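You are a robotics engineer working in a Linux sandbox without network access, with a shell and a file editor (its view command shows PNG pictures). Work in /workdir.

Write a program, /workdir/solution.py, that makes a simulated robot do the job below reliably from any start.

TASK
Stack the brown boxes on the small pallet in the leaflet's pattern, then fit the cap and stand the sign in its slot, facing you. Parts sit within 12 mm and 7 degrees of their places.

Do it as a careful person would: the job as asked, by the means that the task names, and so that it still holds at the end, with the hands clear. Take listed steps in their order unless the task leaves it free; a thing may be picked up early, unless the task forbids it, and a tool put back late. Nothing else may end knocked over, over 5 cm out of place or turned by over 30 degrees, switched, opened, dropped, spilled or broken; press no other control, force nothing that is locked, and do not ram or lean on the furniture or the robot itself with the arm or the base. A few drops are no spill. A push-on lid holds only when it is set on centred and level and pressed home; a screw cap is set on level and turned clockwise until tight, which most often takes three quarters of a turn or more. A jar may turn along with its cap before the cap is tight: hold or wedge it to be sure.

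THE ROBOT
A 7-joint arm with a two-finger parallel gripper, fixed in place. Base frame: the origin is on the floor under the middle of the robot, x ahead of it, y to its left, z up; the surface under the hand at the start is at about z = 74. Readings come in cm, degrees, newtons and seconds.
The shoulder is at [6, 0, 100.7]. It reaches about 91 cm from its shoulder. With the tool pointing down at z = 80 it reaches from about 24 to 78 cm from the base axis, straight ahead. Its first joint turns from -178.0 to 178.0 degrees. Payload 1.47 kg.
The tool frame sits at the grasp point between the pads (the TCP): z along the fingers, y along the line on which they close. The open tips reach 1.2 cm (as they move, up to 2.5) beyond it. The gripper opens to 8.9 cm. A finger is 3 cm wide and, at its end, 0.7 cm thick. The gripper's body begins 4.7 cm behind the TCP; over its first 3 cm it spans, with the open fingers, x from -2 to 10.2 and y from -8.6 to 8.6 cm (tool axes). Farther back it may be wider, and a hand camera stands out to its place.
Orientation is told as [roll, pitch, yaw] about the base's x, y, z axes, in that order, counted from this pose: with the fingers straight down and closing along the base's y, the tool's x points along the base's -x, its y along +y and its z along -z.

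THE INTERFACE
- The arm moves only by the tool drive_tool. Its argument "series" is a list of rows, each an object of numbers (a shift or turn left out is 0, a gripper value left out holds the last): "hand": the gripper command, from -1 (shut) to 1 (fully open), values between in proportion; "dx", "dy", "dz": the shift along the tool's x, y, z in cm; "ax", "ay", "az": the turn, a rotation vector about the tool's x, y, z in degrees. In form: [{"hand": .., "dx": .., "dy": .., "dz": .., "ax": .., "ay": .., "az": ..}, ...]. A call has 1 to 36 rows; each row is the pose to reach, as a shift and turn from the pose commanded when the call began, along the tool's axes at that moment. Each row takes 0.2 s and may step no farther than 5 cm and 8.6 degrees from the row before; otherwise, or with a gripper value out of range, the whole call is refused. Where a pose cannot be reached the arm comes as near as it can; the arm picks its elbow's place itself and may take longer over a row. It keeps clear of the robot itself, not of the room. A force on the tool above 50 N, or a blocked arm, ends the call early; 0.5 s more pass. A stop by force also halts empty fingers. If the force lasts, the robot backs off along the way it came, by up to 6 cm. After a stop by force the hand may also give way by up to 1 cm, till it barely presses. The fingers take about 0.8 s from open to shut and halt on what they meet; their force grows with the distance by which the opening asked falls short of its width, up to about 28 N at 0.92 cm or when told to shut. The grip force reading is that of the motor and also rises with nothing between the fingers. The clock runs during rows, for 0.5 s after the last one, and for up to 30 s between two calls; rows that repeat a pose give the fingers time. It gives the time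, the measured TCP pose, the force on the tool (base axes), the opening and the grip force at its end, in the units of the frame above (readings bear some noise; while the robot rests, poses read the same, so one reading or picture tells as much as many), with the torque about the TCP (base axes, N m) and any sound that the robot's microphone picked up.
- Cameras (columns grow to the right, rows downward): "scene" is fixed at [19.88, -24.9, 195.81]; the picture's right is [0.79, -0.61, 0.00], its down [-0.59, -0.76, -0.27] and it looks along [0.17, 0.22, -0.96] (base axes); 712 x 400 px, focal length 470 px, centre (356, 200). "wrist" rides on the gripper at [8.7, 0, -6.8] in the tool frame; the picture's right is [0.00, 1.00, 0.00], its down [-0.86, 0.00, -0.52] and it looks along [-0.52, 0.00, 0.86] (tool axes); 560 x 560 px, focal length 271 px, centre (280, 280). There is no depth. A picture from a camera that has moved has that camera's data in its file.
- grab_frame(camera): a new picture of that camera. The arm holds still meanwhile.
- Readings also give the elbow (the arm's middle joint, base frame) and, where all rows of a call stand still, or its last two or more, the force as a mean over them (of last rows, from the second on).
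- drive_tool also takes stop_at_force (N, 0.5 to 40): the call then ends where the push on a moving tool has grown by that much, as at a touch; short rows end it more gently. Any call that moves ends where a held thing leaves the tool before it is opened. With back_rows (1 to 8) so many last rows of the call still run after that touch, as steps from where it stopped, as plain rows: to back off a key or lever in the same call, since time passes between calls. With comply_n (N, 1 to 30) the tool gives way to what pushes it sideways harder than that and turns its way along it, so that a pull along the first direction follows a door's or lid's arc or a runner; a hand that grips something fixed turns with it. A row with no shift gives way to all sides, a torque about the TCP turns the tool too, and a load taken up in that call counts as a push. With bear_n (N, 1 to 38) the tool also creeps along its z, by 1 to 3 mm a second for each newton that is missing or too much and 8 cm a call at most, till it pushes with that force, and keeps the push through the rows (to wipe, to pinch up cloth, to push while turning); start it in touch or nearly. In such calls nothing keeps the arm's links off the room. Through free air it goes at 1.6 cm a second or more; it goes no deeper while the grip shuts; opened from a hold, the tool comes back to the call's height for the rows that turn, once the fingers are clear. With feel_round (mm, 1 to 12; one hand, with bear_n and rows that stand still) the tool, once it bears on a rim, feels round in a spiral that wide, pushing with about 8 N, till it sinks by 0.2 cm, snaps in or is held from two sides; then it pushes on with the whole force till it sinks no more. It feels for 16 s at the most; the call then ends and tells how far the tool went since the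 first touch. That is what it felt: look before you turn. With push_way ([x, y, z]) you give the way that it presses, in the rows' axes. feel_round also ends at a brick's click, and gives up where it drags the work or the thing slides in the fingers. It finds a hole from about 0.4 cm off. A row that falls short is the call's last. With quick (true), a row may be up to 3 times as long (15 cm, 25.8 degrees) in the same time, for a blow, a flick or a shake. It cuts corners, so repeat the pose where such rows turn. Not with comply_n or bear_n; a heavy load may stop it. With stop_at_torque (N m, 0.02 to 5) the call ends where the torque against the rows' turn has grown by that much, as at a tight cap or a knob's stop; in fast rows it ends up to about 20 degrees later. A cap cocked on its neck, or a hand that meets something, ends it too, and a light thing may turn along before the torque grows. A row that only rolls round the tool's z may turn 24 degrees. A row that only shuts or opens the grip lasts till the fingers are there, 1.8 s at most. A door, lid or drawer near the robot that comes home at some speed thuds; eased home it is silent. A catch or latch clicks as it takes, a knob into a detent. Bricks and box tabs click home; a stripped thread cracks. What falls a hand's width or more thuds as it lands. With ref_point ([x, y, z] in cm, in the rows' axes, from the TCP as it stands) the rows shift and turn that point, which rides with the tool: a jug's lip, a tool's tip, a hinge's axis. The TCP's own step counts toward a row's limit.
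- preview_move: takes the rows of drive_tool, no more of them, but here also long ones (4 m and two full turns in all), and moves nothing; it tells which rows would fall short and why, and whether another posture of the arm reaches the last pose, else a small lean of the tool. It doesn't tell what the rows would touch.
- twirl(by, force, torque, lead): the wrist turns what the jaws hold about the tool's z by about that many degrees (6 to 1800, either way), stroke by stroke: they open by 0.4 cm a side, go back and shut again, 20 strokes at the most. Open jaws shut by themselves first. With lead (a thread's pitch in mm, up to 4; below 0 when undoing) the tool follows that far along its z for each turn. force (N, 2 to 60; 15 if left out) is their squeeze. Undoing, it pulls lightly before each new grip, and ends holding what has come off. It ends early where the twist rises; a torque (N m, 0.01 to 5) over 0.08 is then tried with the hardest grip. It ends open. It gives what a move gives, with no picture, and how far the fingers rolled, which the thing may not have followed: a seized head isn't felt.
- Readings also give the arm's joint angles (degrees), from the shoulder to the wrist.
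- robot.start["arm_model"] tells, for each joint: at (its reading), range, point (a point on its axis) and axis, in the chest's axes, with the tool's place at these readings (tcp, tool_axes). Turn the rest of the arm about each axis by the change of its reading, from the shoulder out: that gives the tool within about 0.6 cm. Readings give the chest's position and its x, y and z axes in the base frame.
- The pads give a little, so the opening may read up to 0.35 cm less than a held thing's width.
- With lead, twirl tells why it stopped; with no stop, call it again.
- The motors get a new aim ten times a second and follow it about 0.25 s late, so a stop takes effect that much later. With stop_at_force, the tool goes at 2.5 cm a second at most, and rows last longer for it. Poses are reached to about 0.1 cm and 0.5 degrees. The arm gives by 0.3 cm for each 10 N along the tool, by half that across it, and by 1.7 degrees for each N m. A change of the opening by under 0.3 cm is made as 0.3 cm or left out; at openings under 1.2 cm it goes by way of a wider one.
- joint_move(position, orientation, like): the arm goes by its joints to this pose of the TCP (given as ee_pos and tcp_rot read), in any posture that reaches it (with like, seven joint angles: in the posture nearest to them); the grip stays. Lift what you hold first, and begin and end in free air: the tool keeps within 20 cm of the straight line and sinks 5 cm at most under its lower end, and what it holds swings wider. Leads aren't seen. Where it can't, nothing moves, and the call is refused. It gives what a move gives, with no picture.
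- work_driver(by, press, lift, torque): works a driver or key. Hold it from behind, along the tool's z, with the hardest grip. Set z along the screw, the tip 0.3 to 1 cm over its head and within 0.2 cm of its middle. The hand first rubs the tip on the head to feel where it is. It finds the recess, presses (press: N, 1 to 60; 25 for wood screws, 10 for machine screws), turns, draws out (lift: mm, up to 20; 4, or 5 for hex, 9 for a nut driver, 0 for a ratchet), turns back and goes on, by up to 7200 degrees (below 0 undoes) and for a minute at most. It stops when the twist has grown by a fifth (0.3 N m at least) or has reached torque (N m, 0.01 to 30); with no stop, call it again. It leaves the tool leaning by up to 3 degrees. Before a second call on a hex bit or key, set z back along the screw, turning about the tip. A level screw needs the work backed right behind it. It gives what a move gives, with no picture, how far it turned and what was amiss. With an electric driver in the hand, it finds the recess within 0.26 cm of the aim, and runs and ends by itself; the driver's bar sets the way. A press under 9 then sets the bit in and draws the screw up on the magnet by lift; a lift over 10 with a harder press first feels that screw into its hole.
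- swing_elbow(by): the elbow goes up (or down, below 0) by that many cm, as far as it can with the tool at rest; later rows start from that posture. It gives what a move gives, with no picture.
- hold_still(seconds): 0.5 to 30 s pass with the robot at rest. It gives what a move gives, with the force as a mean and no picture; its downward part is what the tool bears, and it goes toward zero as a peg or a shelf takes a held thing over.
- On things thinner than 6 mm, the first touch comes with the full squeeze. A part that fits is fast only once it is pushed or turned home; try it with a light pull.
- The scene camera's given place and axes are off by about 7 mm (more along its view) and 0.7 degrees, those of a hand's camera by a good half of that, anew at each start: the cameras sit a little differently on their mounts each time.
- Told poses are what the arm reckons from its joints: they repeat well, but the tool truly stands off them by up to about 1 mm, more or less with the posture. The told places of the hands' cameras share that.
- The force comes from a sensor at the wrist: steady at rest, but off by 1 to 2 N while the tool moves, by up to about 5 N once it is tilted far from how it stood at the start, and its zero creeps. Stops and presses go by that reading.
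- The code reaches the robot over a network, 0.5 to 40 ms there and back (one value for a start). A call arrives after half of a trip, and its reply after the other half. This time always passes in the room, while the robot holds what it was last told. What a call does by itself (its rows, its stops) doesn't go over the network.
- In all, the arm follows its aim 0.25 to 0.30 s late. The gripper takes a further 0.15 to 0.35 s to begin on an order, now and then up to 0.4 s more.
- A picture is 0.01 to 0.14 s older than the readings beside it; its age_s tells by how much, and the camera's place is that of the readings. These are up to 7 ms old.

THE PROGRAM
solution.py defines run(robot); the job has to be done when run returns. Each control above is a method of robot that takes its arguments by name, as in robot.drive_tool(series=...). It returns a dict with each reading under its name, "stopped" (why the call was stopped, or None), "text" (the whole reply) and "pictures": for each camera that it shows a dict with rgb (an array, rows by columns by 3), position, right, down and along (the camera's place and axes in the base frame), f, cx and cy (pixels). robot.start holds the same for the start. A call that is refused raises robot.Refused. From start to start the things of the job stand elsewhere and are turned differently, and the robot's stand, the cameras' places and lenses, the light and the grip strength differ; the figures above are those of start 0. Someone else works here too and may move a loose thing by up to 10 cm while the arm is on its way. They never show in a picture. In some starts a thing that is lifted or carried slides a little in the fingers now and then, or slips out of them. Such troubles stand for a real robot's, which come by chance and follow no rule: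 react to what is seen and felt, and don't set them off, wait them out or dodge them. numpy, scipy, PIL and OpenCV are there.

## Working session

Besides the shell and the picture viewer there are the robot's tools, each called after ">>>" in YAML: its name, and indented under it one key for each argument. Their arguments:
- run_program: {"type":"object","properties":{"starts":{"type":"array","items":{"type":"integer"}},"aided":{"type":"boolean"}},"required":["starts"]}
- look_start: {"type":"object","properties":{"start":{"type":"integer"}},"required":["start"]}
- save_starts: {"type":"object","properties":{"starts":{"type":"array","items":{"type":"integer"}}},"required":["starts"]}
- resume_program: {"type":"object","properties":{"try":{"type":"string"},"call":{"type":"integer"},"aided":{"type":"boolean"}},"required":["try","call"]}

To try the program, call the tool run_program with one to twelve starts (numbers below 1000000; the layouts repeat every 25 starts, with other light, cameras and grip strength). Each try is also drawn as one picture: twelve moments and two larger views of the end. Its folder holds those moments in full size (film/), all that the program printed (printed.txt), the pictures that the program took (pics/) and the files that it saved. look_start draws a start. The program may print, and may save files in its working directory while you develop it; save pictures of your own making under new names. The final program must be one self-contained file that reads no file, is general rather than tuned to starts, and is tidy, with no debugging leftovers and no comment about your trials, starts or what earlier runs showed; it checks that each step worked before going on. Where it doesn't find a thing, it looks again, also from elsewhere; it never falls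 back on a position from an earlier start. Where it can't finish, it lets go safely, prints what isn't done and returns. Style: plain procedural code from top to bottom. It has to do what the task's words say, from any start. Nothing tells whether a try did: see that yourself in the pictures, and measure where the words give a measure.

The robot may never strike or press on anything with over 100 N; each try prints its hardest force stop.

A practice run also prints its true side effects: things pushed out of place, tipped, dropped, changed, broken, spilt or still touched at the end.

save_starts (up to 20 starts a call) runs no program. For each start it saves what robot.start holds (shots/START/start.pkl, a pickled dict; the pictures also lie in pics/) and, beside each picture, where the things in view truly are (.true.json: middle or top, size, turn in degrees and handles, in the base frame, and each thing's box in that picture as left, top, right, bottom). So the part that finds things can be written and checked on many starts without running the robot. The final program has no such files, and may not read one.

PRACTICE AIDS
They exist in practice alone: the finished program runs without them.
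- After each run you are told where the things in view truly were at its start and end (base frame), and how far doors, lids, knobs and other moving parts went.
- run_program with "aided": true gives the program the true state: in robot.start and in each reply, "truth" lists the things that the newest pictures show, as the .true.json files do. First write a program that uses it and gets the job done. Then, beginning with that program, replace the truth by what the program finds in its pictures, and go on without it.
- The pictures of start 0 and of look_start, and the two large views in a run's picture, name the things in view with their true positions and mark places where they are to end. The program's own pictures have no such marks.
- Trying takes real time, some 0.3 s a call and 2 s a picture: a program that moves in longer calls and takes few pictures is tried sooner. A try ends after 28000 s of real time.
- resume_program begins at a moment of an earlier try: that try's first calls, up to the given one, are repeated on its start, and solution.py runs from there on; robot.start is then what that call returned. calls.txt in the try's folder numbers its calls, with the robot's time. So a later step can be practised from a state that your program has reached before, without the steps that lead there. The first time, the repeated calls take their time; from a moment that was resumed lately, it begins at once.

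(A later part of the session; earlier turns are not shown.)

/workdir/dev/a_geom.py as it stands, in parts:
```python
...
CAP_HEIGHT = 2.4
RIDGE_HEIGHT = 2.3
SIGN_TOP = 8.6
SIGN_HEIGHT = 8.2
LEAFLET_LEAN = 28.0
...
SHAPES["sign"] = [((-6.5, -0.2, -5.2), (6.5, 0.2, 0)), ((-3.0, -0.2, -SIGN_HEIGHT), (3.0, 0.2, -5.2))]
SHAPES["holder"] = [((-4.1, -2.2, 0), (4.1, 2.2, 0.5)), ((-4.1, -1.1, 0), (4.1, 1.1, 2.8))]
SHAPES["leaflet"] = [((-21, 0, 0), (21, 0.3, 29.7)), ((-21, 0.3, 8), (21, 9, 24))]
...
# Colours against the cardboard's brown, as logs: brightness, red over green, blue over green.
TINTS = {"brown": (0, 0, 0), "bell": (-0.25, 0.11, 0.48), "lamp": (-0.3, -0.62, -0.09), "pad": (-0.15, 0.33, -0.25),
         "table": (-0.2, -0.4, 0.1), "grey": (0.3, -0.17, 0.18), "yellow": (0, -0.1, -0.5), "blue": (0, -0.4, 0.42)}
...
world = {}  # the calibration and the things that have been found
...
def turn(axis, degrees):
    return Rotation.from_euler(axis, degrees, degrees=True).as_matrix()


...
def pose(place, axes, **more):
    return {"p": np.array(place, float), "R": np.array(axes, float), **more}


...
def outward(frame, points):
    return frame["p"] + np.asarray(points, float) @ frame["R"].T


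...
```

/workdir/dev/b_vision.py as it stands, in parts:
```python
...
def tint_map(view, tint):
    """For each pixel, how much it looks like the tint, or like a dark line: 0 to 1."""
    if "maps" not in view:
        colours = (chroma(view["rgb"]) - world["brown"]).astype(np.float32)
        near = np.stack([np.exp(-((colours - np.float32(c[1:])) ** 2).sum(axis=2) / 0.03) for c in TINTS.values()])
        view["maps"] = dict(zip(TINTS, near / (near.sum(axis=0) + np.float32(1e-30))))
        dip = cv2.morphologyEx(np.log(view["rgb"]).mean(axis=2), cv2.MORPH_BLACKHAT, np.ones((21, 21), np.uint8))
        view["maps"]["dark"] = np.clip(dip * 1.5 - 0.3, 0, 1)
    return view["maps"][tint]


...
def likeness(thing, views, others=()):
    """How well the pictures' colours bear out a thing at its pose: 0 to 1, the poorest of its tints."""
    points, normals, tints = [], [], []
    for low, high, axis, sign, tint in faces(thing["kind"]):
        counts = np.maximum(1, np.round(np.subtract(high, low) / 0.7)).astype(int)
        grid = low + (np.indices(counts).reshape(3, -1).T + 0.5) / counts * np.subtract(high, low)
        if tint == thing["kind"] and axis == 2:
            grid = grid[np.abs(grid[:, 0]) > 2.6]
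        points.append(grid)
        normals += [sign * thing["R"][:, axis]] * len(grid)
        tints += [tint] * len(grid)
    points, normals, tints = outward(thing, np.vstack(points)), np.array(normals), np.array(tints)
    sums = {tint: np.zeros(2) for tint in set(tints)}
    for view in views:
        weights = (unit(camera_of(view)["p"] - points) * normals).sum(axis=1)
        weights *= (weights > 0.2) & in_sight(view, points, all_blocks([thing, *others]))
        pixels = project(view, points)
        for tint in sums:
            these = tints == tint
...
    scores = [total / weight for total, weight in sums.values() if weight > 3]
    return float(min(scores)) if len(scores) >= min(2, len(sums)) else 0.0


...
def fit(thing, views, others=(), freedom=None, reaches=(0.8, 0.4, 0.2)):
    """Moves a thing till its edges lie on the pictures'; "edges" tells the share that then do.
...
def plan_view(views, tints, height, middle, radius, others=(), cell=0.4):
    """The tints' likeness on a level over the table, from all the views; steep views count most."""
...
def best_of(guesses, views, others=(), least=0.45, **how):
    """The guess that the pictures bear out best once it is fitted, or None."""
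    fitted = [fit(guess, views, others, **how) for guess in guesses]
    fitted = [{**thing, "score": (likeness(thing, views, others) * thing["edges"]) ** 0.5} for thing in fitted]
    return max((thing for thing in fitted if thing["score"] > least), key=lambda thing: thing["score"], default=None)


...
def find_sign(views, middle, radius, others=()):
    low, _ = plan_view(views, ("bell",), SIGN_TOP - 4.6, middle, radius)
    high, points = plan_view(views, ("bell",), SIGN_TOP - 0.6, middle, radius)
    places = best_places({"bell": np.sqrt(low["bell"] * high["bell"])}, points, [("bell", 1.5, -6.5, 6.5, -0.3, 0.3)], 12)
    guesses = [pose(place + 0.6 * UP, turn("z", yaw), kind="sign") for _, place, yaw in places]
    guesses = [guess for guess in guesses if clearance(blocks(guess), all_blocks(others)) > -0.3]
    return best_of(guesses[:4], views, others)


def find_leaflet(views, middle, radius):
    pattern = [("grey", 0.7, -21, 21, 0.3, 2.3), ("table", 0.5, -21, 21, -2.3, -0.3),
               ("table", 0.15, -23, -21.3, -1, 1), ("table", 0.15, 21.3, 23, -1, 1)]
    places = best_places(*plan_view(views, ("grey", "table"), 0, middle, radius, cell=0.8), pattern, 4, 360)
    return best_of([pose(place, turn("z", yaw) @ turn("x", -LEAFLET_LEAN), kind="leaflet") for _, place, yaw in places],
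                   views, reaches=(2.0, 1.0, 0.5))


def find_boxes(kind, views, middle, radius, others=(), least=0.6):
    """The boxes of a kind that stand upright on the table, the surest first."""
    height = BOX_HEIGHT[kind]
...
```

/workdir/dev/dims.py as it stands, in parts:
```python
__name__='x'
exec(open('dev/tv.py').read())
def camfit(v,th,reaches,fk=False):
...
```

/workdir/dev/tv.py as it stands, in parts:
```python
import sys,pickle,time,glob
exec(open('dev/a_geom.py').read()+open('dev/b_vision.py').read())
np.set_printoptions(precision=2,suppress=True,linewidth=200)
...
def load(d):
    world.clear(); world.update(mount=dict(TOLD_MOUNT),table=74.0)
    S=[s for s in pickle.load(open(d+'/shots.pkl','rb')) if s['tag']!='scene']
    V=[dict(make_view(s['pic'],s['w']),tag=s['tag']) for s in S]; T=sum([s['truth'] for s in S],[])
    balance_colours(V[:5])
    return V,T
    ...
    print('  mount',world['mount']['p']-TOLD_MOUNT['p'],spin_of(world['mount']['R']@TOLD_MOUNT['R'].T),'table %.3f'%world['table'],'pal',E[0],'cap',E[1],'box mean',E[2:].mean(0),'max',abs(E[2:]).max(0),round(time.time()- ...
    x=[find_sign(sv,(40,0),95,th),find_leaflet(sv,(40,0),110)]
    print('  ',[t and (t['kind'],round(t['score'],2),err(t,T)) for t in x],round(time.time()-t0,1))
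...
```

View /workdir/pics/m.png

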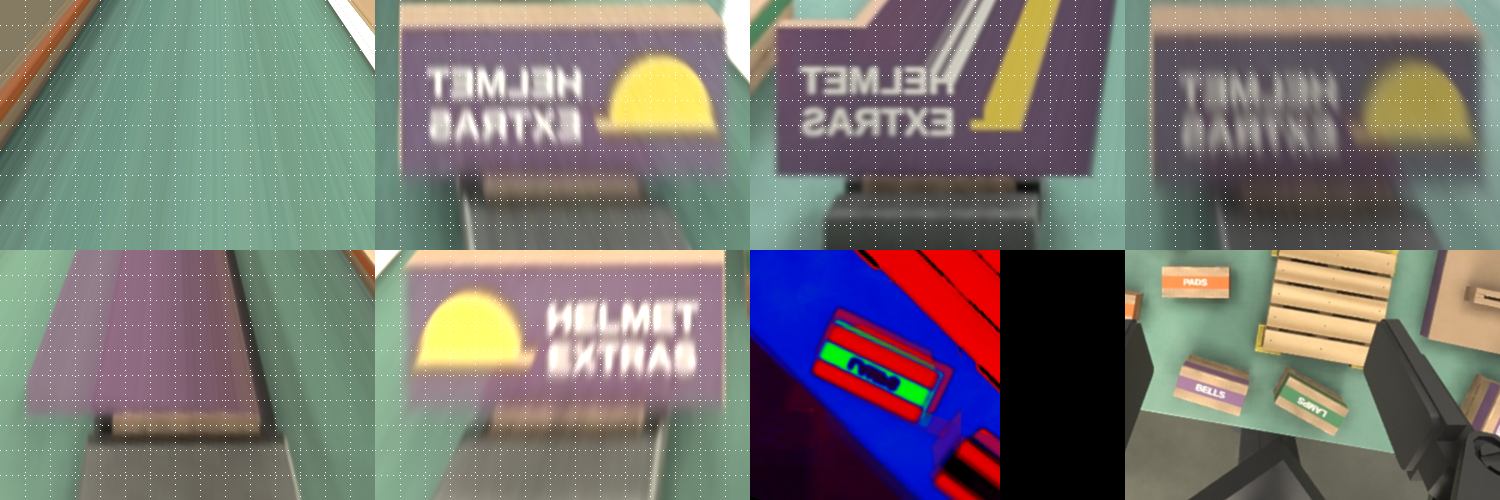

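```bash
cd /workdir; cat > dev/sub.py <<'E'
def sub(f,*pairs):
    s=open(f).read()
    for x,y in pairs:
        assert s.count(x)==1,(s.count(x),x); s=s.replace(x,y)
    open(f,'w').write(s)
def fn(f,name,new):
    import re
    s=open(f).read(); i=s.index('\ndef '+name+'(')+1; m=re.search(r'\n\n\n(?=\S|$)',s[i:]); j=i+m.start() if m else len(s)
    open(f,'w').write(s[:i]+new.strip('\n')+s[j:] if new else s[:i]+s[j+3:])
E
python3 - <<'E'
import sys; sys.path.insert(0,'dev')
from sub import *
sub('dev/a_geom.py',("((-6.5, -0.2, -5.2), (6.5, 0.2, 0)), ((-3.0, -0.2, -SIGN_HEIGHT), (3.0, 0.2, -5.2))","((-6.5, -0.2, -6.0), (6.5, 0.2, 0)), ((-3.0, -0.2, -SIGN_HEIGHT), (3.0, 0.2, -6.0))"),
("(4.1, 1.1, 2.8)","(4.1, 1.1, 2.4)"),("RIDGE_HEIGHT = 2.3","RIDGE_HEIGHT = 2.25"),
('"bell": (-0.25, 0.11, 0.48), "lamp": (-0.3, -0.62, -0.09), "pad": (-0.15, 0.33, -0.25)','"bell": (-0.25, 0.08, 0.4), "lamp": (-0.3, -0.53, -0.08), "pad": (-0.15, 0.3, -0.22)'))
sub('dev/b_vision.py',("/ 0.03) for c","/ 0.02) for c"),
("""            grid = grid[np.abs(grid[:, 0]) > 2.6]
""","""            grid = grid[np.abs(grid[:, 0]) > 2.6]
        if thing["kind"] == "sign":
            grid = grid[np.abs(grid[:, 2] + 2.8) > 1.7]
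"""),("SIGN_TOP - 4.6","SIGN_TOP - 5.4"))
fn('dev/b_vision.py','find_leaflet','''
def find_leaflet(views, middle, radius):
    """The leaflet, by its white lower edge with the table in front of it and on both sides."""
    pattern = [("grey", 0.6, -21, 21, 0.3, 2.3), ("table", -0.6, -21, 21, 0.3, 2.3),
               ("table", 0.5, -21, 21, -2.3, -0.3), ("grey", -0.5, -21, 21, -2.3, -0.3),
               ("grey", -0.5, -25, -22.5, -1, 2), ("grey", -0.5, 22.5, 25, -1, 2)]
    places = best_places(*plan_view(views, ("grey", "table"), 0, middle, radius, cell=0.8), pattern, 1, 360)
    return best_of([pose(place, turn("z", yaw) @ turn("x", -LEAFLET_LEAN), kind="leaflet") for _, place, yaw in places],
                   views, reaches=(2.0, 1.0, 0.5))
''')
sub('dev/tv.py',("find_leaflet(sv,(40,0),110)","find_leaflet(sv,outward(th[0],(0,30,0)),65)"))
E
cat > t.py <<'E'
__name__='x'
exec(open('dev/tv.py').read())
d='runs/006_start119'
V,T=load(d); th,w=pickle.load(open(d+'/fit.pkl','rb')); world.update(w); sv=V[:5]
bp=best_places
def best_places(*a):
    r=bp(*a); print([(round(float(x[0]),2),x[1][:2],int(x[2])) for x in r]); return r
find_boxes('lamp',sv,(40,0),95)
E
python3 t.py; python3 dev/tv.py runs/006_start1* | grep -v mount | cut -c1-150
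```

```text
[(0.83, array([ -3., -65.]), 45), (0.81, array([ 23.4, -23.4]), 25), (0.77, array([50.2,  4.2]), 125), (0.74, array([ 56.6, -44.2]), 45), (0.49, array([ 39. , -40.6]), 45), (0.49, array([ 32.6, -34.6]), 45), (0.49, array([ 33.4, -28.6]), 45), (0.49, array([ 35. , -39.4]), 45)]
runs/006_start100 [0.82, 0.59, 0.92, 0.87, 0.79, 0.72, 0.89, 0.87, 0.86, 0.76, 0.87, 0.87, 0.85, 0.78] 8.3 [ 0.13 -0.23]
  again [0.98, 0.77, 0.96, 0.96, 0.96, 0.96, 0.96, 0.94, 0.94, 0.94, 0.97, 0.96, 0.96, 0.91]
   [('sign', 0.69, array([ 0.03, -0.02, -0.11])), ('leaflet', 0.9, array([-9.22,  2.34, -0.04]))] 20.3
runs/006_start101 [0.97, 0.82, 0.97, 0.96, 0.95, 0.94, 0.96, 0.95, 0.84, 0.79, 0.96, 0.95, 0.93, 0.89] 8.4 [ 0.15 -0.17]
  again [0.97, 0.84, 0.96, 0.96, 0.95, 0.95, 0.96, 0.94, 0.86, 0.83, 0.96, 0.95, 0.94, 0.9]
   [('sign', 0.71, array([-0.01, -0.  , -1.75])), ('leaflet', 0.83, array([-6.75, -6.59, -0.11]))] 20.4
runs/006_start102 [0.89, 0.79, 0.93, 0.9, 0.86, 0.83, 0.9, 0.87, 0.86, 0.77, 0.94, 0.92, 0.91, 0.73] 8.5 [ 0.21 -0.24]
  again [0.94, 0.82, 0.96, 0.94, 0.94, 0.91, 0.9, 0.89, 0.89, 0.82, 0.97, 0.97, 0.94, 0.91]
   [('sign', 0.7, array([-0.05, -0.11, -0.4 ])), ('leaflet', 0.83, array([-9.58, -0.96,  0.43]))] 20.7
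runs/006_start103 [0.72, 0.67, 0.85, 0.78, 0.78, 0.71, 0.9, 0.84, 0.7, 0.66, 0.83, 0.82, 0.73, 0.7] 8.3 [ 0.14 -0.19]
  again [0.96, 0.81, 0.96, 0.96, 0.95, 0.94, 0.96, 0.95, 0.94, 0.89, 0.95, 0.95, 0.94, 0.93]
   [('sign', 0.72, array([ 0.09, -0.04, -0.13])), ('leaflet', 0.87, array([-9.35,  0.86, -0.32]))] 21.2
runs/006_start107 [0.65, 0.59, 0.95, 0.93, 0.87, 0.81, 0.92, 0.88, 0.81, 0.78, 0.93, 0.9, 0.86, 0.77] 8.3 [ 0.08 -0.16]
  again [0.97, 0.7, 0.96, 0.95, 0.95, 0.94, 0.96, 0.94, 0.93, 0.88, 0.96, 0.96, 0.95, 0.91]
   [('sign', 0.73, array([ 0.11,  0.  , -0.87])), ('leaflet', 0.82, array([-7.21, -5.75, -0.47]))] 21.4
runs/006_start112 [0.8, 0.56, 0.83, 0.81, 0.72, 0.7, 0.91, 0.86, 0.83, 0.53, 0.89, 0.78, 0.77, 0.63] 8.3 [ 0.21 -0.19]
  again [0.97, 0.76, 0.97, 0.96, 0.96, 0.93, 0.96, 0.91, 0.87, 0.87, 0.95, 0.94, 0.94, 0.92]
   [('sign', 0.79, array([ 0.06, -0.1 , -0.39])), ('leaflet', 0.74, array([-71.09,  48.51, -84.08]))] 20.7
runs/006_start116 [0.55, 0.66, 0.92, 0.89, 0.83, 0.77, 0.79, 0.73, 0.71, 0.7, 0.95, 0.95, 0.93, 0.83] 8.4 [ 0.14 -0.2 ]
  again [0.98, 0.71, 0.97, 0.96, 0.96, 0.94, 0.86, 0.83, 0.8, 0.78, 0.98, 0.96, 0.96, 0.94]
   [('sign', 0.69, array([-0.2 ,  0.14, -1.53])), ('leaflet', 0.9, array([-6.99, -6.58, -0.33]))] 20.3
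runs/006_start119 [0.83, 0.76, 0.84, 0.73, 0.68, 0.93, 0.84, 0.82, 0.71, 0.79, 0.75, 0.64, 0.56] 8.3 [ 0.18 -0.27]
  again [0.99, 0.89, 0.96, 0.96, 0.95, 0.92, 0.95, 0.93, 0.92, 0.91, 0.96, 0.95, 0.95, 0.9, 0.31]
   [('sign', 0.83, array([-0.15, -0.22,  0.03])), ('leaflet', 0.82, array([-5.77,  7.43, -0.1 ]))] 19.8
```

```bash
cd /workdir && ls . dev runs && cat dev/a_geom.py
```

```text
.:
dev
mont.py
pics
runs
shots
solution.py
start0
survey.py
survey.txt
t.py

dev:
a_geom.py
b_vision.py
c_motion.py
cols.pkl
dims.py
lib0.py
sub.py
tv.py

runs:
002_start1
004_start0
005_start0
006_start100
006_start101
006_start102
006_start103
006_start107
006_start112
006_start116
006_start119
007_start101
"""Builds the display pallet: three pinwheel layers of boxes, then the cap, then the sign.

Lengths are in cm and angles in degrees, in the base frame unless said otherwise.
A pose is a dict with a place "p" and axes "R"; a thing is a pose with a "kind".
"""
import cv2
import numpy as np
from scipy.spatial.transform import Rotation

# The leaflet's layers from the bottom up, each with the side (+1: right) that its front box is shifted to.
LAYERS = [("bell", 1), ("lamp", -1), ("pad", 1)]
BOX_HEIGHT = {"bell": 5.2, "lamp": 4.2, "pad": 3.2}
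BOX_GAP = 0.2
PALLET_HEIGHT = 3.0
CAP_HEIGHT = 2.4
RIDGE_HEIGHT = 2.25
SIGN_TOP = 8.6
SIGN_HEIGHT = 8.2
LEAFLET_LEAN = 28.0

# The shapes, as blocks (low corner, high corner) in each thing's own axes.
SHAPES = {kind: [((-5.5, -2.5, -h / 2), (5.5, 2.5, h / 2))] for kind, h in BOX_HEIGHT.items()}
SHAPES["pallet"] = [((-9.5, -9.5, -PALLET_HEIGHT), (9.5, 9.5, 0)), ((-10.4, -10.4, -PALLET_HEIGHT), (10.4, 10.4, -1.6))]
SHAPES["cap"] = [((-8.75, -8.75, -CAP_HEIGHT), (8.75, 8.75, 0)), ((-4.65, -1.25, 0), (4.65, 1.25, RIDGE_HEIGHT))]
SHAPES["sign"] = [((-6.5, -0.2, -6.0), (6.5, 0.2, 0)), ((-3.0, -0.2, -SIGN_HEIGHT), (3.0, 0.2, -6.0))]
SHAPES["holder"] = [((-4.1, -2.2, 0), (4.1, 2.2, 0.5)), ((-4.1, -1.1, 0), (4.1, 1.1, 2.4))]
SHAPES["leaflet"] = [((-21, 0, 0), (21, 0.3, 29.7)), ((-21, 0.3, 8), (21, 9, 24))]
SLOT = ((-3.15, -0.26, RIDGE_HEIGHT), (3.15, 0.26, RIDGE_HEIGHT))
STRIPE = 1.02
BAND = (0.075, 0.41)
SLAT_GAPS = (-5.87, -1.96, 1.96, 5.87)

# Colours against the cardboard's brown, as logs: brightness, red over green, blue over green.
TINTS = {"brown": (0, 0, 0), "bell": (-0.25, 0.08, 0.4), "lamp": (-0.3, -0.53, -0.08), "pad": (-0.15, 0.3, -0.22),
         "table": (-0.2, -0.4, 0.1), "grey": (0.3, -0.17, 0.18), "yellow": (0, -0.1, -0.5), "blue": (0, -0.4, 0.42)}

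SHOULDER = np.array([6.0, 0.0, 100.7])
UP = np.array([0.0, 0.0, 1.0])
FINGERS_DOWN = np.diag([1.0, -1.0, -1.0])
TOLD_MOUNT = {"p": np.array([8.65, 0.0, -6.82]),
              "R": Rotation.from_euler("zy", [90, -31.11], degrees=True).as_matrix()}
FULL_OPENING = 8.9
LONGEST_STRETCH = 64.0

arm = {}    # the robot, its last readings and what it holds
world = {}  # the calibration and the things that have been found


# ---------------------------------------------------------------- geometry

def turn(axis, degrees):
    return Rotation.from_euler(axis, degrees, degrees=True).as_matrix()


def spin(vector):
    return Rotation.from_rotvec(vector, degrees=True).as_matrix()


def spin_of(axes):
    return Rotation.from_matrix(axes).as_rotvec(degrees=True)


def wrap(angle, period=360.0):
    return (angle + period / 2) % period - period / 2


def bearing(vector):
    return np.degrees(np.arctan2(vector[1], vector[0]))


def unit(vector):
    return vector / (np.linalg.norm(vector, axis=-1, keepdims=True) + 1e-12)


def span(a, b):
    """The level distance between two places."""
    return float(np.hypot(a[0] - b[0], a[1] - b[1]))


def angle_between(a, b):
    return float(np.degrees(np.arccos(np.clip(unit(a) @ unit(b), -1, 1))))


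def swing(a, b):
    """The shortest turn from direction a to direction b, as a rotation vector."""
    return unit(np.cross(a, b)) * angle_between(a, b)


def pose(place, axes, **more):
    return {"p": np.array(place, float), "R": np.array(axes, float), **more}


def shifted(thing, by):
    return {**thing, "p": thing["p"] + by}


def compose(frame, thing):
    return {**thing, "p": frame["p"] + frame["R"] @ thing["p"], "R": frame["R"] @ thing["R"]}


def invert(frame):
    return pose(-frame["R"].T @ frame["p"], frame["R"].T)


def outward(frame, points):
    return frame["p"] + np.asarray(points, float) @ frame["R"].T


def inward(frame, points):
    return (np.asarray(points, float) - frame["p"]) @ frame["R"]


def blocks(frame, shape=None):
    """A shape at a pose, as a list of (middle, axes, half sizes)."""
    return [(outward(frame, np.add(low, high) / 2), frame["R"], np.abs(np.subtract(high, low)) / 2)
            for low, high in shape or SHAPES[frame["kind"]]]


def all_blocks(things):
    return [block for thing in things for block in blocks(thing)]


def corners(solid):
    signs = np.array([(x, y, z) for x in (-1, 1) for y in (-1, 1) for z in (-1, 1)])
    return np.vstack([middle + (signs * half) @ axes.T for middle, axes, half in solid])


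def clearance(first, second):
    """A lower bound on the distance between two lists of blocks; below 0 where they overlap."""
    if not first or not second:
        return np.inf
    (pa, ra, ha), (pb, rb, hb) = ([np.array(column) for column in zip(*solid)] for solid in (first, second))
    rough = (np.linalg.norm(pa[:, None] - pb, axis=2)
             - np.linalg.norm(ha, axis=1)[:, None] - np.linalg.norm(hb, axis=1))
    i, j = np.nonzero(rough < 5)
    if len(i) == 0:
        return 5.0
    a, b = ra[i].transpose(0, 2, 1), rb[j].transpose(0, 2, 1)
    axes = np.concatenate([a, b, unit(np.cross(a[:, :, None], b[:, None]).reshape(-1, 9, 3) + 1e-6)], axis=1)
    apart = np.abs(axes @ (pa[i] - pb[j])[:, :, None])
    apart -= np.abs(axes @ ra[i]) @ ha[i][:, :, None] + np.abs(axes @ rb[j]) @ hb[j][:, :, None]
    return min(5.0, float(apart.max(axis=1).min()))


def hidden(eye, points, solid, margin=0.0):
    """Which of the points lie behind one of the blocks, seen from the eye."""
    behind = np.zeros(len(points), bool)
    for middle, axes, half in solid:
        start = (eye - middle) @ axes
        rays = (points - eye) @ axes + 1e-9
        one, other = (-half - margin - start) / rays, (half + margin - start) / rays
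        enter, leave = np.minimum(one, other).max(axis=1), np.maximum(one, other).min(axis=1)
        behind |= (enter < leave) & (enter > 0) & (enter < 1)
    return behind


def tip_length(opening):
    """How far the finger tips stand beyond the TCP; they swing forward as they close."""
    return float(np.sqrt(5.5 ** 2 - (opening / 2 - 0.9) ** 2) - 3.0)


def finger_blocks(tool, opening):
    tip, y = tip_length(opening), opening / 2
    return blocks(tool, [((-1.55, side * y, tip - 3.0), (1.55, side * (y + 0.85), tip)) for side in (-1, 1)])


def palm_blocks(tool, opening):
    tip, y = tip_length(opening), opening / 2
    shape = [((-3.8, -6.0, -15.0), (3.8, 6.0, -7.3)), ((-2.0, -5.5, -8.0), (2.0, 5.5, -4.6))]
    for side in (-1, 1):
        shape.append(((-1.6, side * y, tip - 5.0), (1.6, side * (y + 2.0), tip - 3.0)))
        shape.append(((-2.0, side * y, -10.0), (2.0, side * max(y + 4.2, 6.6), tip - 5.0)))
    return blocks(tool, shape)
```

```bash
cd /workdir && cat dev/b_vision.py
```

```text
# ---------------------------------------------------------------- pictures

def make_view(picture, opening):
    """A wrist picture with the pose that the tool had and the blocks of the hand that hide part of it."""
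    told = pose(picture["position"], np.array([picture["right"], picture["down"], picture["along"]]).T)
    tool = compose(told, invert(TOLD_MOUNT))
    tool["R"] = spin(spin_of(tool["R"]))
    return {"tool": tool, "rgb": cv2.GaussianBlur(np.asarray(picture["rgb"], np.float32), (0, 0), 0.7) + 8,
            "f": picture["f"], "centre": np.array([picture["cx"], picture["cy"]]) - 0.5,
            "hand": finger_blocks(tool, opening) + palm_blocks(tool, opening)}


def chroma(rgb):
    return np.log(rgb[..., [0, 2]] / rgb[..., [1]])


def balance_colours(views):
    """Takes the camera's colour cast from the green table top."""
    colours = np.vstack([chroma(view["rgb"][::4, ::4]).reshape(-1, 2) for view in views])
    green = colours[(colours[:, 0] < -0.12) & (colours[:, 1] < 0.06)]
    if len(green) == 0:
        raise RuntimeError("the table is not in sight")
    world["brown"] = np.median(green, axis=0) - TINTS["table"][1:]


def tint_map(view, tint):
    """For each pixel, how much it looks like the tint, or like a dark line: 0 to 1."""
    if "maps" not in view:
        colours = (chroma(view["rgb"]) - world["brown"]).astype(np.float32)
        near = np.stack([np.exp(-((colours - np.float32(c[1:])) ** 2).sum(axis=2) / 0.02) for c in TINTS.values()])
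        view["maps"] = dict(zip(TINTS, near / (near.sum(axis=0) + np.float32(1e-30))))
        dip = cv2.morphologyEx(np.log(view["rgb"]).mean(axis=2), cv2.MORPH_BLACKHAT, np.ones((21, 21), np.uint8))
        view["maps"]["dark"] = np.clip(dip * 1.5 - 0.3, 0, 1)
    return view["maps"][tint]


def camera_of(view):
    return compose(view["tool"], world["mount"])


def project(view, points):
    local = inward(camera_of(view), points)
    return local[:, :2] / np.maximum(local[:, 2:], 1e-3) * view["f"] + view["centre"]


def in_sight(view, points, solid=()):
    pixels, eye = project(view, points), camera_of(view)["p"]
    seen = (pixels > 4).all(axis=1) & (pixels < np.array(view["rgb"].shape[1::-1]) - 5).all(axis=1)
    seen[seen] = ~hidden(eye, points[seen], view["hand"], 0.2)
    seen[seen] = ~hidden(eye, points[seen], solid, -0.06)
    return seen


def sample(image, pixels):
    """The image's values at an array of pixel places."""
    flat = pixels.reshape(-1, 2).astype(np.float32)
    padded = np.vstack([flat, np.zeros((1000 - len(flat) % 1000, 2), np.float32)]).reshape(-1, 1000, 2)
    values = cv2.remap(image, padded, None, cv2.INTER_LINEAR, borderMode=cv2.BORDER_REPLICATE)
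    return values.reshape((-1,) + image.shape[2:])[:len(flat)].reshape(pixels.shape[:-1] + image.shape[2:])


# ---------------------------------------------------------------- how things look

def faces(kind):
    """A thing's coloured patches: (low corner, high corner, axis and sign of the normal, tint)."""
    (x0, y0, z0), (x1, y1, z1) = SHAPES[kind][0]

    def walls(low, high, tint):
        return [((x0, y, low), (x1, y, high), 1, np.sign(y), tint) for y in (y0, y1)] + \
               [((x, y0, low), (x, y1, high), 0, np.sign(x), tint) for x in (x0, x1)]

    if kind in BOX_HEIGHT:
        high, low = (z1 - share * (z1 - z0) for share in BAND)
        return [((x0, -STRIPE, z1), (x1, STRIPE, z1), 2, 1, kind), ((x0, y0, z1), (x1, -STRIPE, z1), 2, 1, "brown"),
                ((x0, STRIPE, z1), (x1, y1, z1), 2, 1, "brown"), ((x0, y0, z0), (x1, y1, z0), 2, -1, "brown")] + \
            walls(low, high, kind) + walls(z0, low, "brown")
    if kind == "pallet":
        return [((x0, y - 0.29, 0), (x1, y + 0.29, 0), 2, 1, "dark") for y in SLAT_GAPS] + \
               [((x0, y - 1.5, 0), (x1, y + 1.5, 0), 2, 1, "brown") for y in np.linspace(-7.83, 7.83, 5)]
    if kind == "cap":
        return [((x0, y0, 0), (x1, y1, 0), 2, 1, "brown"), (*SLOT, 2, 1, "dark")] + walls(z0, 0, "bell")
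    if kind == "sign":
        return walls(z0, z1, "bell")[:2]
    return [((x0, 0, 0), (x1, 0, 2), 1, -1, "grey")]


def facing(eye, low, high, axis, sign):
    return sign * unit(eye - np.add(low, high) / 2)[axis]


def lines(kind, eye):
    """The edges seen from an eye in the thing's own axes: (end, end, a point inside, colour step or None)."""
    found = []
    for low, high, axis, sign, tint in faces(kind):
        if tint in ("brown", "grey") or facing(eye, low, high, axis, sign) < 0.25:
            continue
        middle = np.add(low, high) / 2
        step = (-1.0, 0.0, 0.0) if tint == "dark" else TINTS[tint]
        along = 1 if axis == 0 else 0
        across = 3 - axis - along
        framed = kind == "sign" or (kind, tint) == ("cap", "dark")
        for u, v in [(along, across), (across, along)][:1 + framed]:
            for bound in (high, low)[:1 if (kind, tint) == ("cap", "bell") else 2]:
                a, b = np.array(low, float), np.array(high, float)
                a[v] = b[v] = bound[v]
                free = kind == "sign" and (u, bound) != (along, high)
                found.append((a, b, middle, "bell" if free else step))
    low, high = (np.array(corner, float) for corner in SHAPES[kind][0])
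    if kind == "pallet":
        low[2] = -0.01
    for axis in range(3):
        u, v = (axis + 1) % 3, (axis + 2) % 3
        for su in (-1, 1):
            for sv in (-1, 1):
                a, b = low.copy(), high.copy()
                a[u] = b[u] = high[u] if su > 0 else low[u]
                a[v] = b[v] = high[v] if sv > 0 else low[v]
                outline = (su * (eye[u] - a[u]) > 0) != (sv * (eye[v] - a[v]) > 0)
                if outline and not (kind in ("pallet", "sign") and a[2] < 0):
                    found.append((a, b, (low + high) / 2, "own"))
    return found


def likeness(thing, views, others=()):
    """How well the pictures' colours bear out a thing at its pose: 0 to 1, the poorest of its tints."""
    points, normals, tints = [], [], []
    for low, high, axis, sign, tint in faces(thing["kind"]):
        counts = np.maximum(1, np.round(np.subtract(high, low) / 0.7)).astype(int)
        grid = low + (np.indices(counts).reshape(3, -1).T + 0.5) / counts * np.subtract(high, low)
        if tint == thing["kind"] and axis == 2:
            grid = grid[np.abs(grid[:, 0]) > 2.6]
        if thing["kind"] == "sign":
            grid = grid[np.abs(grid[:, 2] + 2.8) > 1.7]
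        points.append(grid)
        normals += [sign * thing["R"][:, axis]] * len(grid)
        tints += [tint] * len(grid)
    points, normals, tints = outward(thing, np.vstack(points)), np.array(normals), np.array(tints)
    sums = {tint: np.zeros(2) for tint in set(tints)}
    for view in views:
        weights = (unit(camera_of(view)["p"] - points) * normals).sum(axis=1)
        weights *= (weights > 0.2) & in_sight(view, points, all_blocks([thing, *others]))
        pixels = project(view, points)
        for tint in sums:
            these = tints == tint
            sums[tint] += sample(tint_map(view, tint), pixels[these]) @ weights[these], weights[these].sum()
    scores = [total / weight for total, weight in sums.values() if weight > 3]
    return float(min(scores)) if len(scores) >= min(2, len(sums)) else 0.0


# ---------------------------------------------------------------- fitting edges

def edge_matches(thing, view, reach, others=()):
    """Points on a thing's edges, the edges' normals in the picture and where the picture has each edge.

    Also gives how many points were looked for. The reach of the search is in cm."""
    camera = camera_of(view)
    kind = thing["kind"]
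    rows, steps = [], []
    for a, b, inside, step in lines(kind, inward(thing, camera["p"])):
        count = max(1, int(np.linalg.norm(b - a) / 0.5))
        for share in (np.arange(count) + 0.5) / count:
            point = a + share * (b - a)
            rows.append((point, point + 0.05 * unit(b - a), point + 0.05 * unit(inside - point)))
            steps.append(step)
    rows = outward(thing, np.reshape(rows, (-1, 3, 3)))
    seen = np.flatnonzero(in_sight(view, rows[:, 0], all_blocks([thing, *others])))
    if len(seen) == 0:
        return np.zeros((0, 3)), np.zeros((0, 2)), np.zeros((0, 2)), 0
    points, steps = rows[seen, 0], [steps[i] for i in seen]
    pixels = project(view, points)
    tangents = unit(project(view, rows[seen, 1]) - pixels)
    normals = tangents[:, ::-1] * (1, -1)
    normals *= np.where(((project(view, rows[seen, 2]) - pixels) * normals).sum(axis=1) < 0, -1, 1)[:, None]
    reaches = np.clip(reach * view["f"] / np.linalg.norm(points - camera["p"], axis=1), 2.0, 30.0)[:, None]
    offsets = np.arange(-np.ceil(reaches.max()) - 3, np.ceil(reaches.max()) + 3.1, 0.5)
    places = pixels[:, None] + offsets[:, None] * normals[:, None]
    profile = sum(sample(view["rgb"], places + side * tangents[:, None]) for side in (-1.2, 0, 1.2))
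    change = (np.roll(profile, -2, axis=1) - np.roll(profile, 2, axis=1)) / profile.mean(axis=1, keepdims=True)
    change = np.stack([change.mean(axis=2) / 2, change[..., 0] - change[..., 1], change[..., 2] - change[..., 1]], 2)
    strength = np.linalg.norm(change, axis=2)
    for step in set(steps):
        these = np.array([other == step for other in steps])
        if isinstance(step, str):
            tints = {face[4] for face in faces(kind)} - {"dark"} if step == "own" else {step}
            own = sum(sample(tint_map(view, tint), places[these]) for tint in tints)
            strength[these] *= (0.1 + 0.9 * np.roll(own, -4, axis=1)) * (1 - 0.8 * np.roll(own, 4, axis=1))
        else:
            strength[these] = change[these] @ unit(np.multiply(step, (0.5, 1, 1)))
    peaks = (strength >= np.roll(strength, 1, axis=1)) & (strength > np.roll(strength, -1, axis=1))
    rating = strength * peaks * (np.abs(offsets) <= reaches) * (1 - 0.5 * (offsets / reaches) ** 2)
    best, each = rating.argmax(axis=1).clip(1, len(offsets) - 2), np.arange(len(points))
    before, at, after = (strength[each, best + i] for i in (-1, 0, 1))
    found = offsets[best] + 0.25 * (after - before) / np.maximum(2 * at - before - after, 1e-9)
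    good = rating[each, best] > 0.04
    return points[good], normals[good], (pixels + found[:, None] * normals)[good], len(points)


def edge_errors(view, points, normals, targets):
    """The misses across the edges in pixels, and how they grow as each point is shifted."""
    camera = camera_of(view)
    local = inward(camera, points)
    slopes = np.column_stack([normals, -(normals * local[:, :2]).sum(axis=1) / local[:, 2]]) * view["f"] / local[:, 2:]
    return ((project(view, points) - targets) * normals).sum(axis=1), slopes @ camera["R"].T


def twist_slopes(points, slopes, pivot):
    return np.hstack([slopes, np.radians(np.cross(points - pivot, slopes))])


def nudged(thing, twist):
    return {**thing, "p": thing["p"] + twist[:3], "R": spin(twist[3:]) @ thing["R"]}


def fit(thing, views, others=(), freedom=None, reaches=(0.8, 0.4, 0.2)):
    """Moves a thing till its edges lie on the pictures'; "edges" tells the share that then do.

    The rows of freedom are the shifts and turns that it may make, at their likely sizes;
    without it, the thing slides and turns on a level."""
    freedom = np.diag([2, 2, 0, 0, 0, 20.0]) if freedom is None else np.asarray(freedom, float)
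    errors, wanted = np.zeros(0), 0
    for reach in reaches:
        matches = [(view, *edge_matches(thing, view, reach, others)) for view in views]
        wanted = sum(match[4] for match in matches)
        matches = [(view, inward(thing, points), normals, targets) for view, points, normals, targets, _ in matches]
        if sum(len(match[1]) for match in matches) < 10:
            return {**thing, "edges": 0.0}
        for _ in range(6):
            errors, rows = [], []
            for view, local, normals, targets in matches:
                points = outward(thing, local)
                error, slopes = edge_errors(view, points, normals, targets)
                errors.append(error)
                rows.append(twist_slopes(points, slopes, thing["p"]) @ freedom.T)
            errors, rows = np.concatenate(errors), np.vstack(rows)
            weights = 1 / (1 + (errors / max(0.7, 1.5 * np.percentile(np.abs(errors), 70))) ** 2)
            weighted = rows.T * weights
            step = np.linalg.solve(weighted @ rows + 10 * np.eye(len(freedom)), -weighted @ errors)
            thing = nudged(thing, step @ freedom)
    return {**thing, "edges": float((np.abs(errors) < 1.3).sum() / max(wanted, 20))}


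def calibrate(things, views, reaches):
    """Fits the camera's mount and the things' places to the views together; each view may be a little off."""
    sizes = np.array([0.4] * 3 + [0.5] * 3 + [3, 3, 30] * len(things) + [0.02] * 3 * len(views))
    for reach in reaches:
        matches = []
        for i, thing in enumerate(things):
            for k, view in enumerate(views):
                points, normals, targets, _ = edge_matches(thing, view, reach, things[:i] + things[i + 1:])
                if len(points) >= 10:
                    matches.append((i, k, inward(thing, points), normals, targets))
        for _ in range(3):
            system, pull = np.diag(4 / sizes ** 2), np.zeros(len(sizes))
            for i, k, local, normals, targets in matches:
                view, points = views[k], outward(things[i], local)
                errors, slopes = edge_errors(view, points, normals, targets)
                by_mount = -twist_slopes(points, slopes, camera_of(view)["p"]) @ np.kron(np.eye(2), view["tool"]["R"])
                rows = np.hstack([by_mount, twist_slopes(points, slopes, things[i]["p"])[:, [0, 1, 5]], -slopes])
                index = np.r_[:6, 6 + 3 * i + np.arange(3), 6 + 3 * (len(things) + k) + np.arange(3)]
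                weighted = rows.T / (1 + (errors / max(0.6, 3 * reach)) ** 2)
                system[np.ix_(index, index)] += weighted @ rows
                pull[index] -= weighted @ errors
            step = np.linalg.solve(system, pull)
            world["mount"] = nudged(world["mount"], step[:6])
            for thing, (x, y, yaw) in zip(things, step[6:].reshape(-1, 3)):
                thing.update(nudged(thing, np.array([x, y, 0, 0, 0, yaw])))


# ---------------------------------------------------------------- finding things

def plan_view(views, tints, height, middle, radius, others=(), cell=0.4):
    """The tints' likeness on a level over the table, from all the views; steep views count most."""
    ticks = np.arange(-radius, radius, cell)
    x, y = np.meshgrid(middle[0] + ticks, middle[1] + ticks)
    points = np.column_stack([x.ravel(), y.ravel(), np.full(x.size, world["table"] + height)])
    sums, total = np.zeros((len(tints), len(points)), np.float32), np.full(len(points), 1e-6, np.float32)
    for view in views:
        seen = np.flatnonzero(in_sight(view, points, all_blocks(others)))
        weights = unit(camera_of(view)["p"] - points[seen])[:, 2] ** 8
        pixels = project(view, points[seen])
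        total[seen] += weights
        for row, tint in zip(sums, tints):
            row[seen] += weights * sample(tint_map(view, tint), pixels)
    return dict(zip(tints, (sums / total).reshape(-1, *x.shape))), points.reshape(*x.shape, 3)


def best_places(maps, points, pattern, count, period=180):
    """Where a pattern of (tint, weight, x from, x to, y from, y to) matches best: (score, place, yaw)."""
    cell = points[0, 1, 0] - points[0, 0, 0]
    size = int(max(np.hypot(np.abs(part[2:4]).max(), np.abs(part[4:]).max()) for part in pattern) / cell) + 1
    x, y = np.meshgrid(*[np.arange(-size, size + 1) * cell] * 2)
    best, best_yaw = np.full(points.shape[:2], -9, np.float32), np.zeros(points.shape[:2])
    for yaw in np.arange(0, period, 5.0):
        cos, sin = np.cos(np.radians(yaw)), np.sin(np.radians(yaw))
        u, v = cos * x + sin * y, cos * y - sin * x
        kernels = {}
        for tint, weight, u0, u1, v0, v1 in pattern:
            cover = np.clip(np.minimum.reduce([u - u0, u1 - u, v - v0, v1 - v]) / cell + 0.5, 0, 1)
            kernels[tint] = kernels.get(tint, 0) + weight * cover / cover.sum()
        score = sum(cv2.filter2D(maps[tint], -1, kernel.astype(np.float32), borderType=cv2.BORDER_CONSTANT)
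                    for tint, kernel in kernels.items())
        best_yaw[score > best] = yaw
        best = np.maximum(best, score)
    rows, columns = np.nonzero((best >= cv2.dilate(best, np.ones((7, 7), np.uint8))) & (best > 0.3))
    order = np.argsort(-best[rows, columns])[:count]
    return [(best[r, c], points[r, c], best_yaw[r, c]) for r, c in zip(rows[order], columns[order])]


def best_of(guesses, views, others=(), least=0.45, **how):
    """The guess that the pictures bear out best once it is fitted, or None."""
    fitted = [fit(guess, views, others, **how) for guess in guesses]
    fitted = [{**thing, "score": (likeness(thing, views, others) * thing["edges"]) ** 0.5} for thing in fitted]
    return max((thing for thing in fitted if thing["score"] > least), key=lambda thing: thing["score"], default=None)


def rim(tint, weight, half):
    a, b = half + 0.3, half + 1.3
    return [(tint, weight / 4, *bounds) for bounds in ((-a, a, a, b), (-a, a, -b, -a), (a, b, -a, a), (-b, -a, -a, a))]


def find_pallet(views, middle, radius):
    """The pallet, its y pointing away from the robot across the slats."""
    pattern = [("brown", 0.6, -9.5, 9.5, -9.5, 9.5), ("dark", -1.0, -9.5, 9.5, -9.5, 9.5)] + rim("brown", -0.4, 9.5)
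    pattern += [("dark", 0.25, -9.5, 9.5, y - 0.29, y + 0.29) for y in SLAT_GAPS]
    guesses = []
    for _, place, yaw in best_places(*plan_view(views, ("brown", "dark"), PALLET_HEIGHT, middle, radius), pattern, 3):
        right = bearing(place - SHOULDER) - 90
        guesses.append(pose(place, turn("z", right + wrap(yaw - right, 180)), kind="pallet"))
    return best_of(guesses, views)


def find_cap(views, middle, radius, others=(), height=CAP_HEIGHT):
    pattern = [("brown", 1.0, -8.75, 8.75, -8.75, 8.75), ("dark", -1.0, -8, 8, -8, 8)] + rim("brown", -0.7, 8.75)
    places = best_places(*plan_view(views, ("brown", "dark"), height, middle, radius), pattern, 3, 90)
    return best_of([pose(place, turn("z", yaw + quarter), kind="cap") for _, place, yaw in places
                    for quarter in (0, 90)], views, others)


def find_sign(views, middle, radius, others=()):
    low, _ = plan_view(views, ("bell",), SIGN_TOP - 5.4, middle, radius)
    high, points = plan_view(views, ("bell",), SIGN_TOP - 0.6, middle, radius)
    places = best_places({"bell": np.sqrt(low["bell"] * high["bell"])}, points, [("bell", 1.5, -6.5, 6.5, -0.3, 0.3)], 12)
    guesses = [pose(place + 0.6 * UP, turn("z", yaw), kind="sign") for _, place, yaw in places]
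    guesses = [guess for guess in guesses if clearance(blocks(guess), all_blocks(others)) > -0.3]
    return best_of(guesses[:4], views, others)


def find_leaflet(views, middle, radius):
    """The leaflet, by its white lower edge with the table in front of it and on both sides."""
    pattern = [("grey", 0.6, -21, 21, 0.3, 2.3), ("table", -0.6, -21, 21, 0.3, 2.3),
               ("table", 0.5, -21, 21, -2.3, -0.3), ("grey", -0.5, -21, 21, -2.3, -0.3),
               ("grey", -0.5, -25, -22.5, -1, 2), ("grey", -0.5, 22.5, 25, -1, 2)]
    places = best_places(*plan_view(views, ("grey", "table"), 0, middle, radius, cell=0.8), pattern, 1, 360)
    return best_of([pose(place, turn("z", yaw) @ turn("x", -LEAFLET_LEAN), kind="leaflet") for _, place, yaw in places],
                   views, reaches=(2.0, 1.0, 0.5))


def find_boxes(kind, views, middle, radius, others=(), least=0.6):
    """The boxes of a kind that stand upright on the table, the surest first."""
    height = BOX_HEIGHT[kind]
    pattern = [(kind, 0.2, -5.5, -2.6, -1, 1), (kind, 0.2, 2.6, 5.5, -1, 1), (kind, 0.1, -2.6, 2.6, -1, 1),
               ("brown", 0.25, -5.5, 5.5, -2.5, -1.1), ("brown", 0.25, -5.5, 5.5, 1.1, 2.5)]
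    found = []
    for score, place, yaw in best_places(*plan_view(views, ("brown", kind), height, middle, radius), pattern, 8):
        guess = pose(place - height / 2 * UP, turn("z", yaw), kind=kind)
        if score > 0.5 and clearance(blocks(guess), all_blocks(others)) > -1.2:
            found.append(best_of([guess], views, others, least))
    boxes = []
    for box in sorted(filter(None, found), key=lambda box: -box["score"]):
        if clearance(blocks(box), all_blocks(boxes)) > -0.6:
            boxes.append(box)
    return boxes
```

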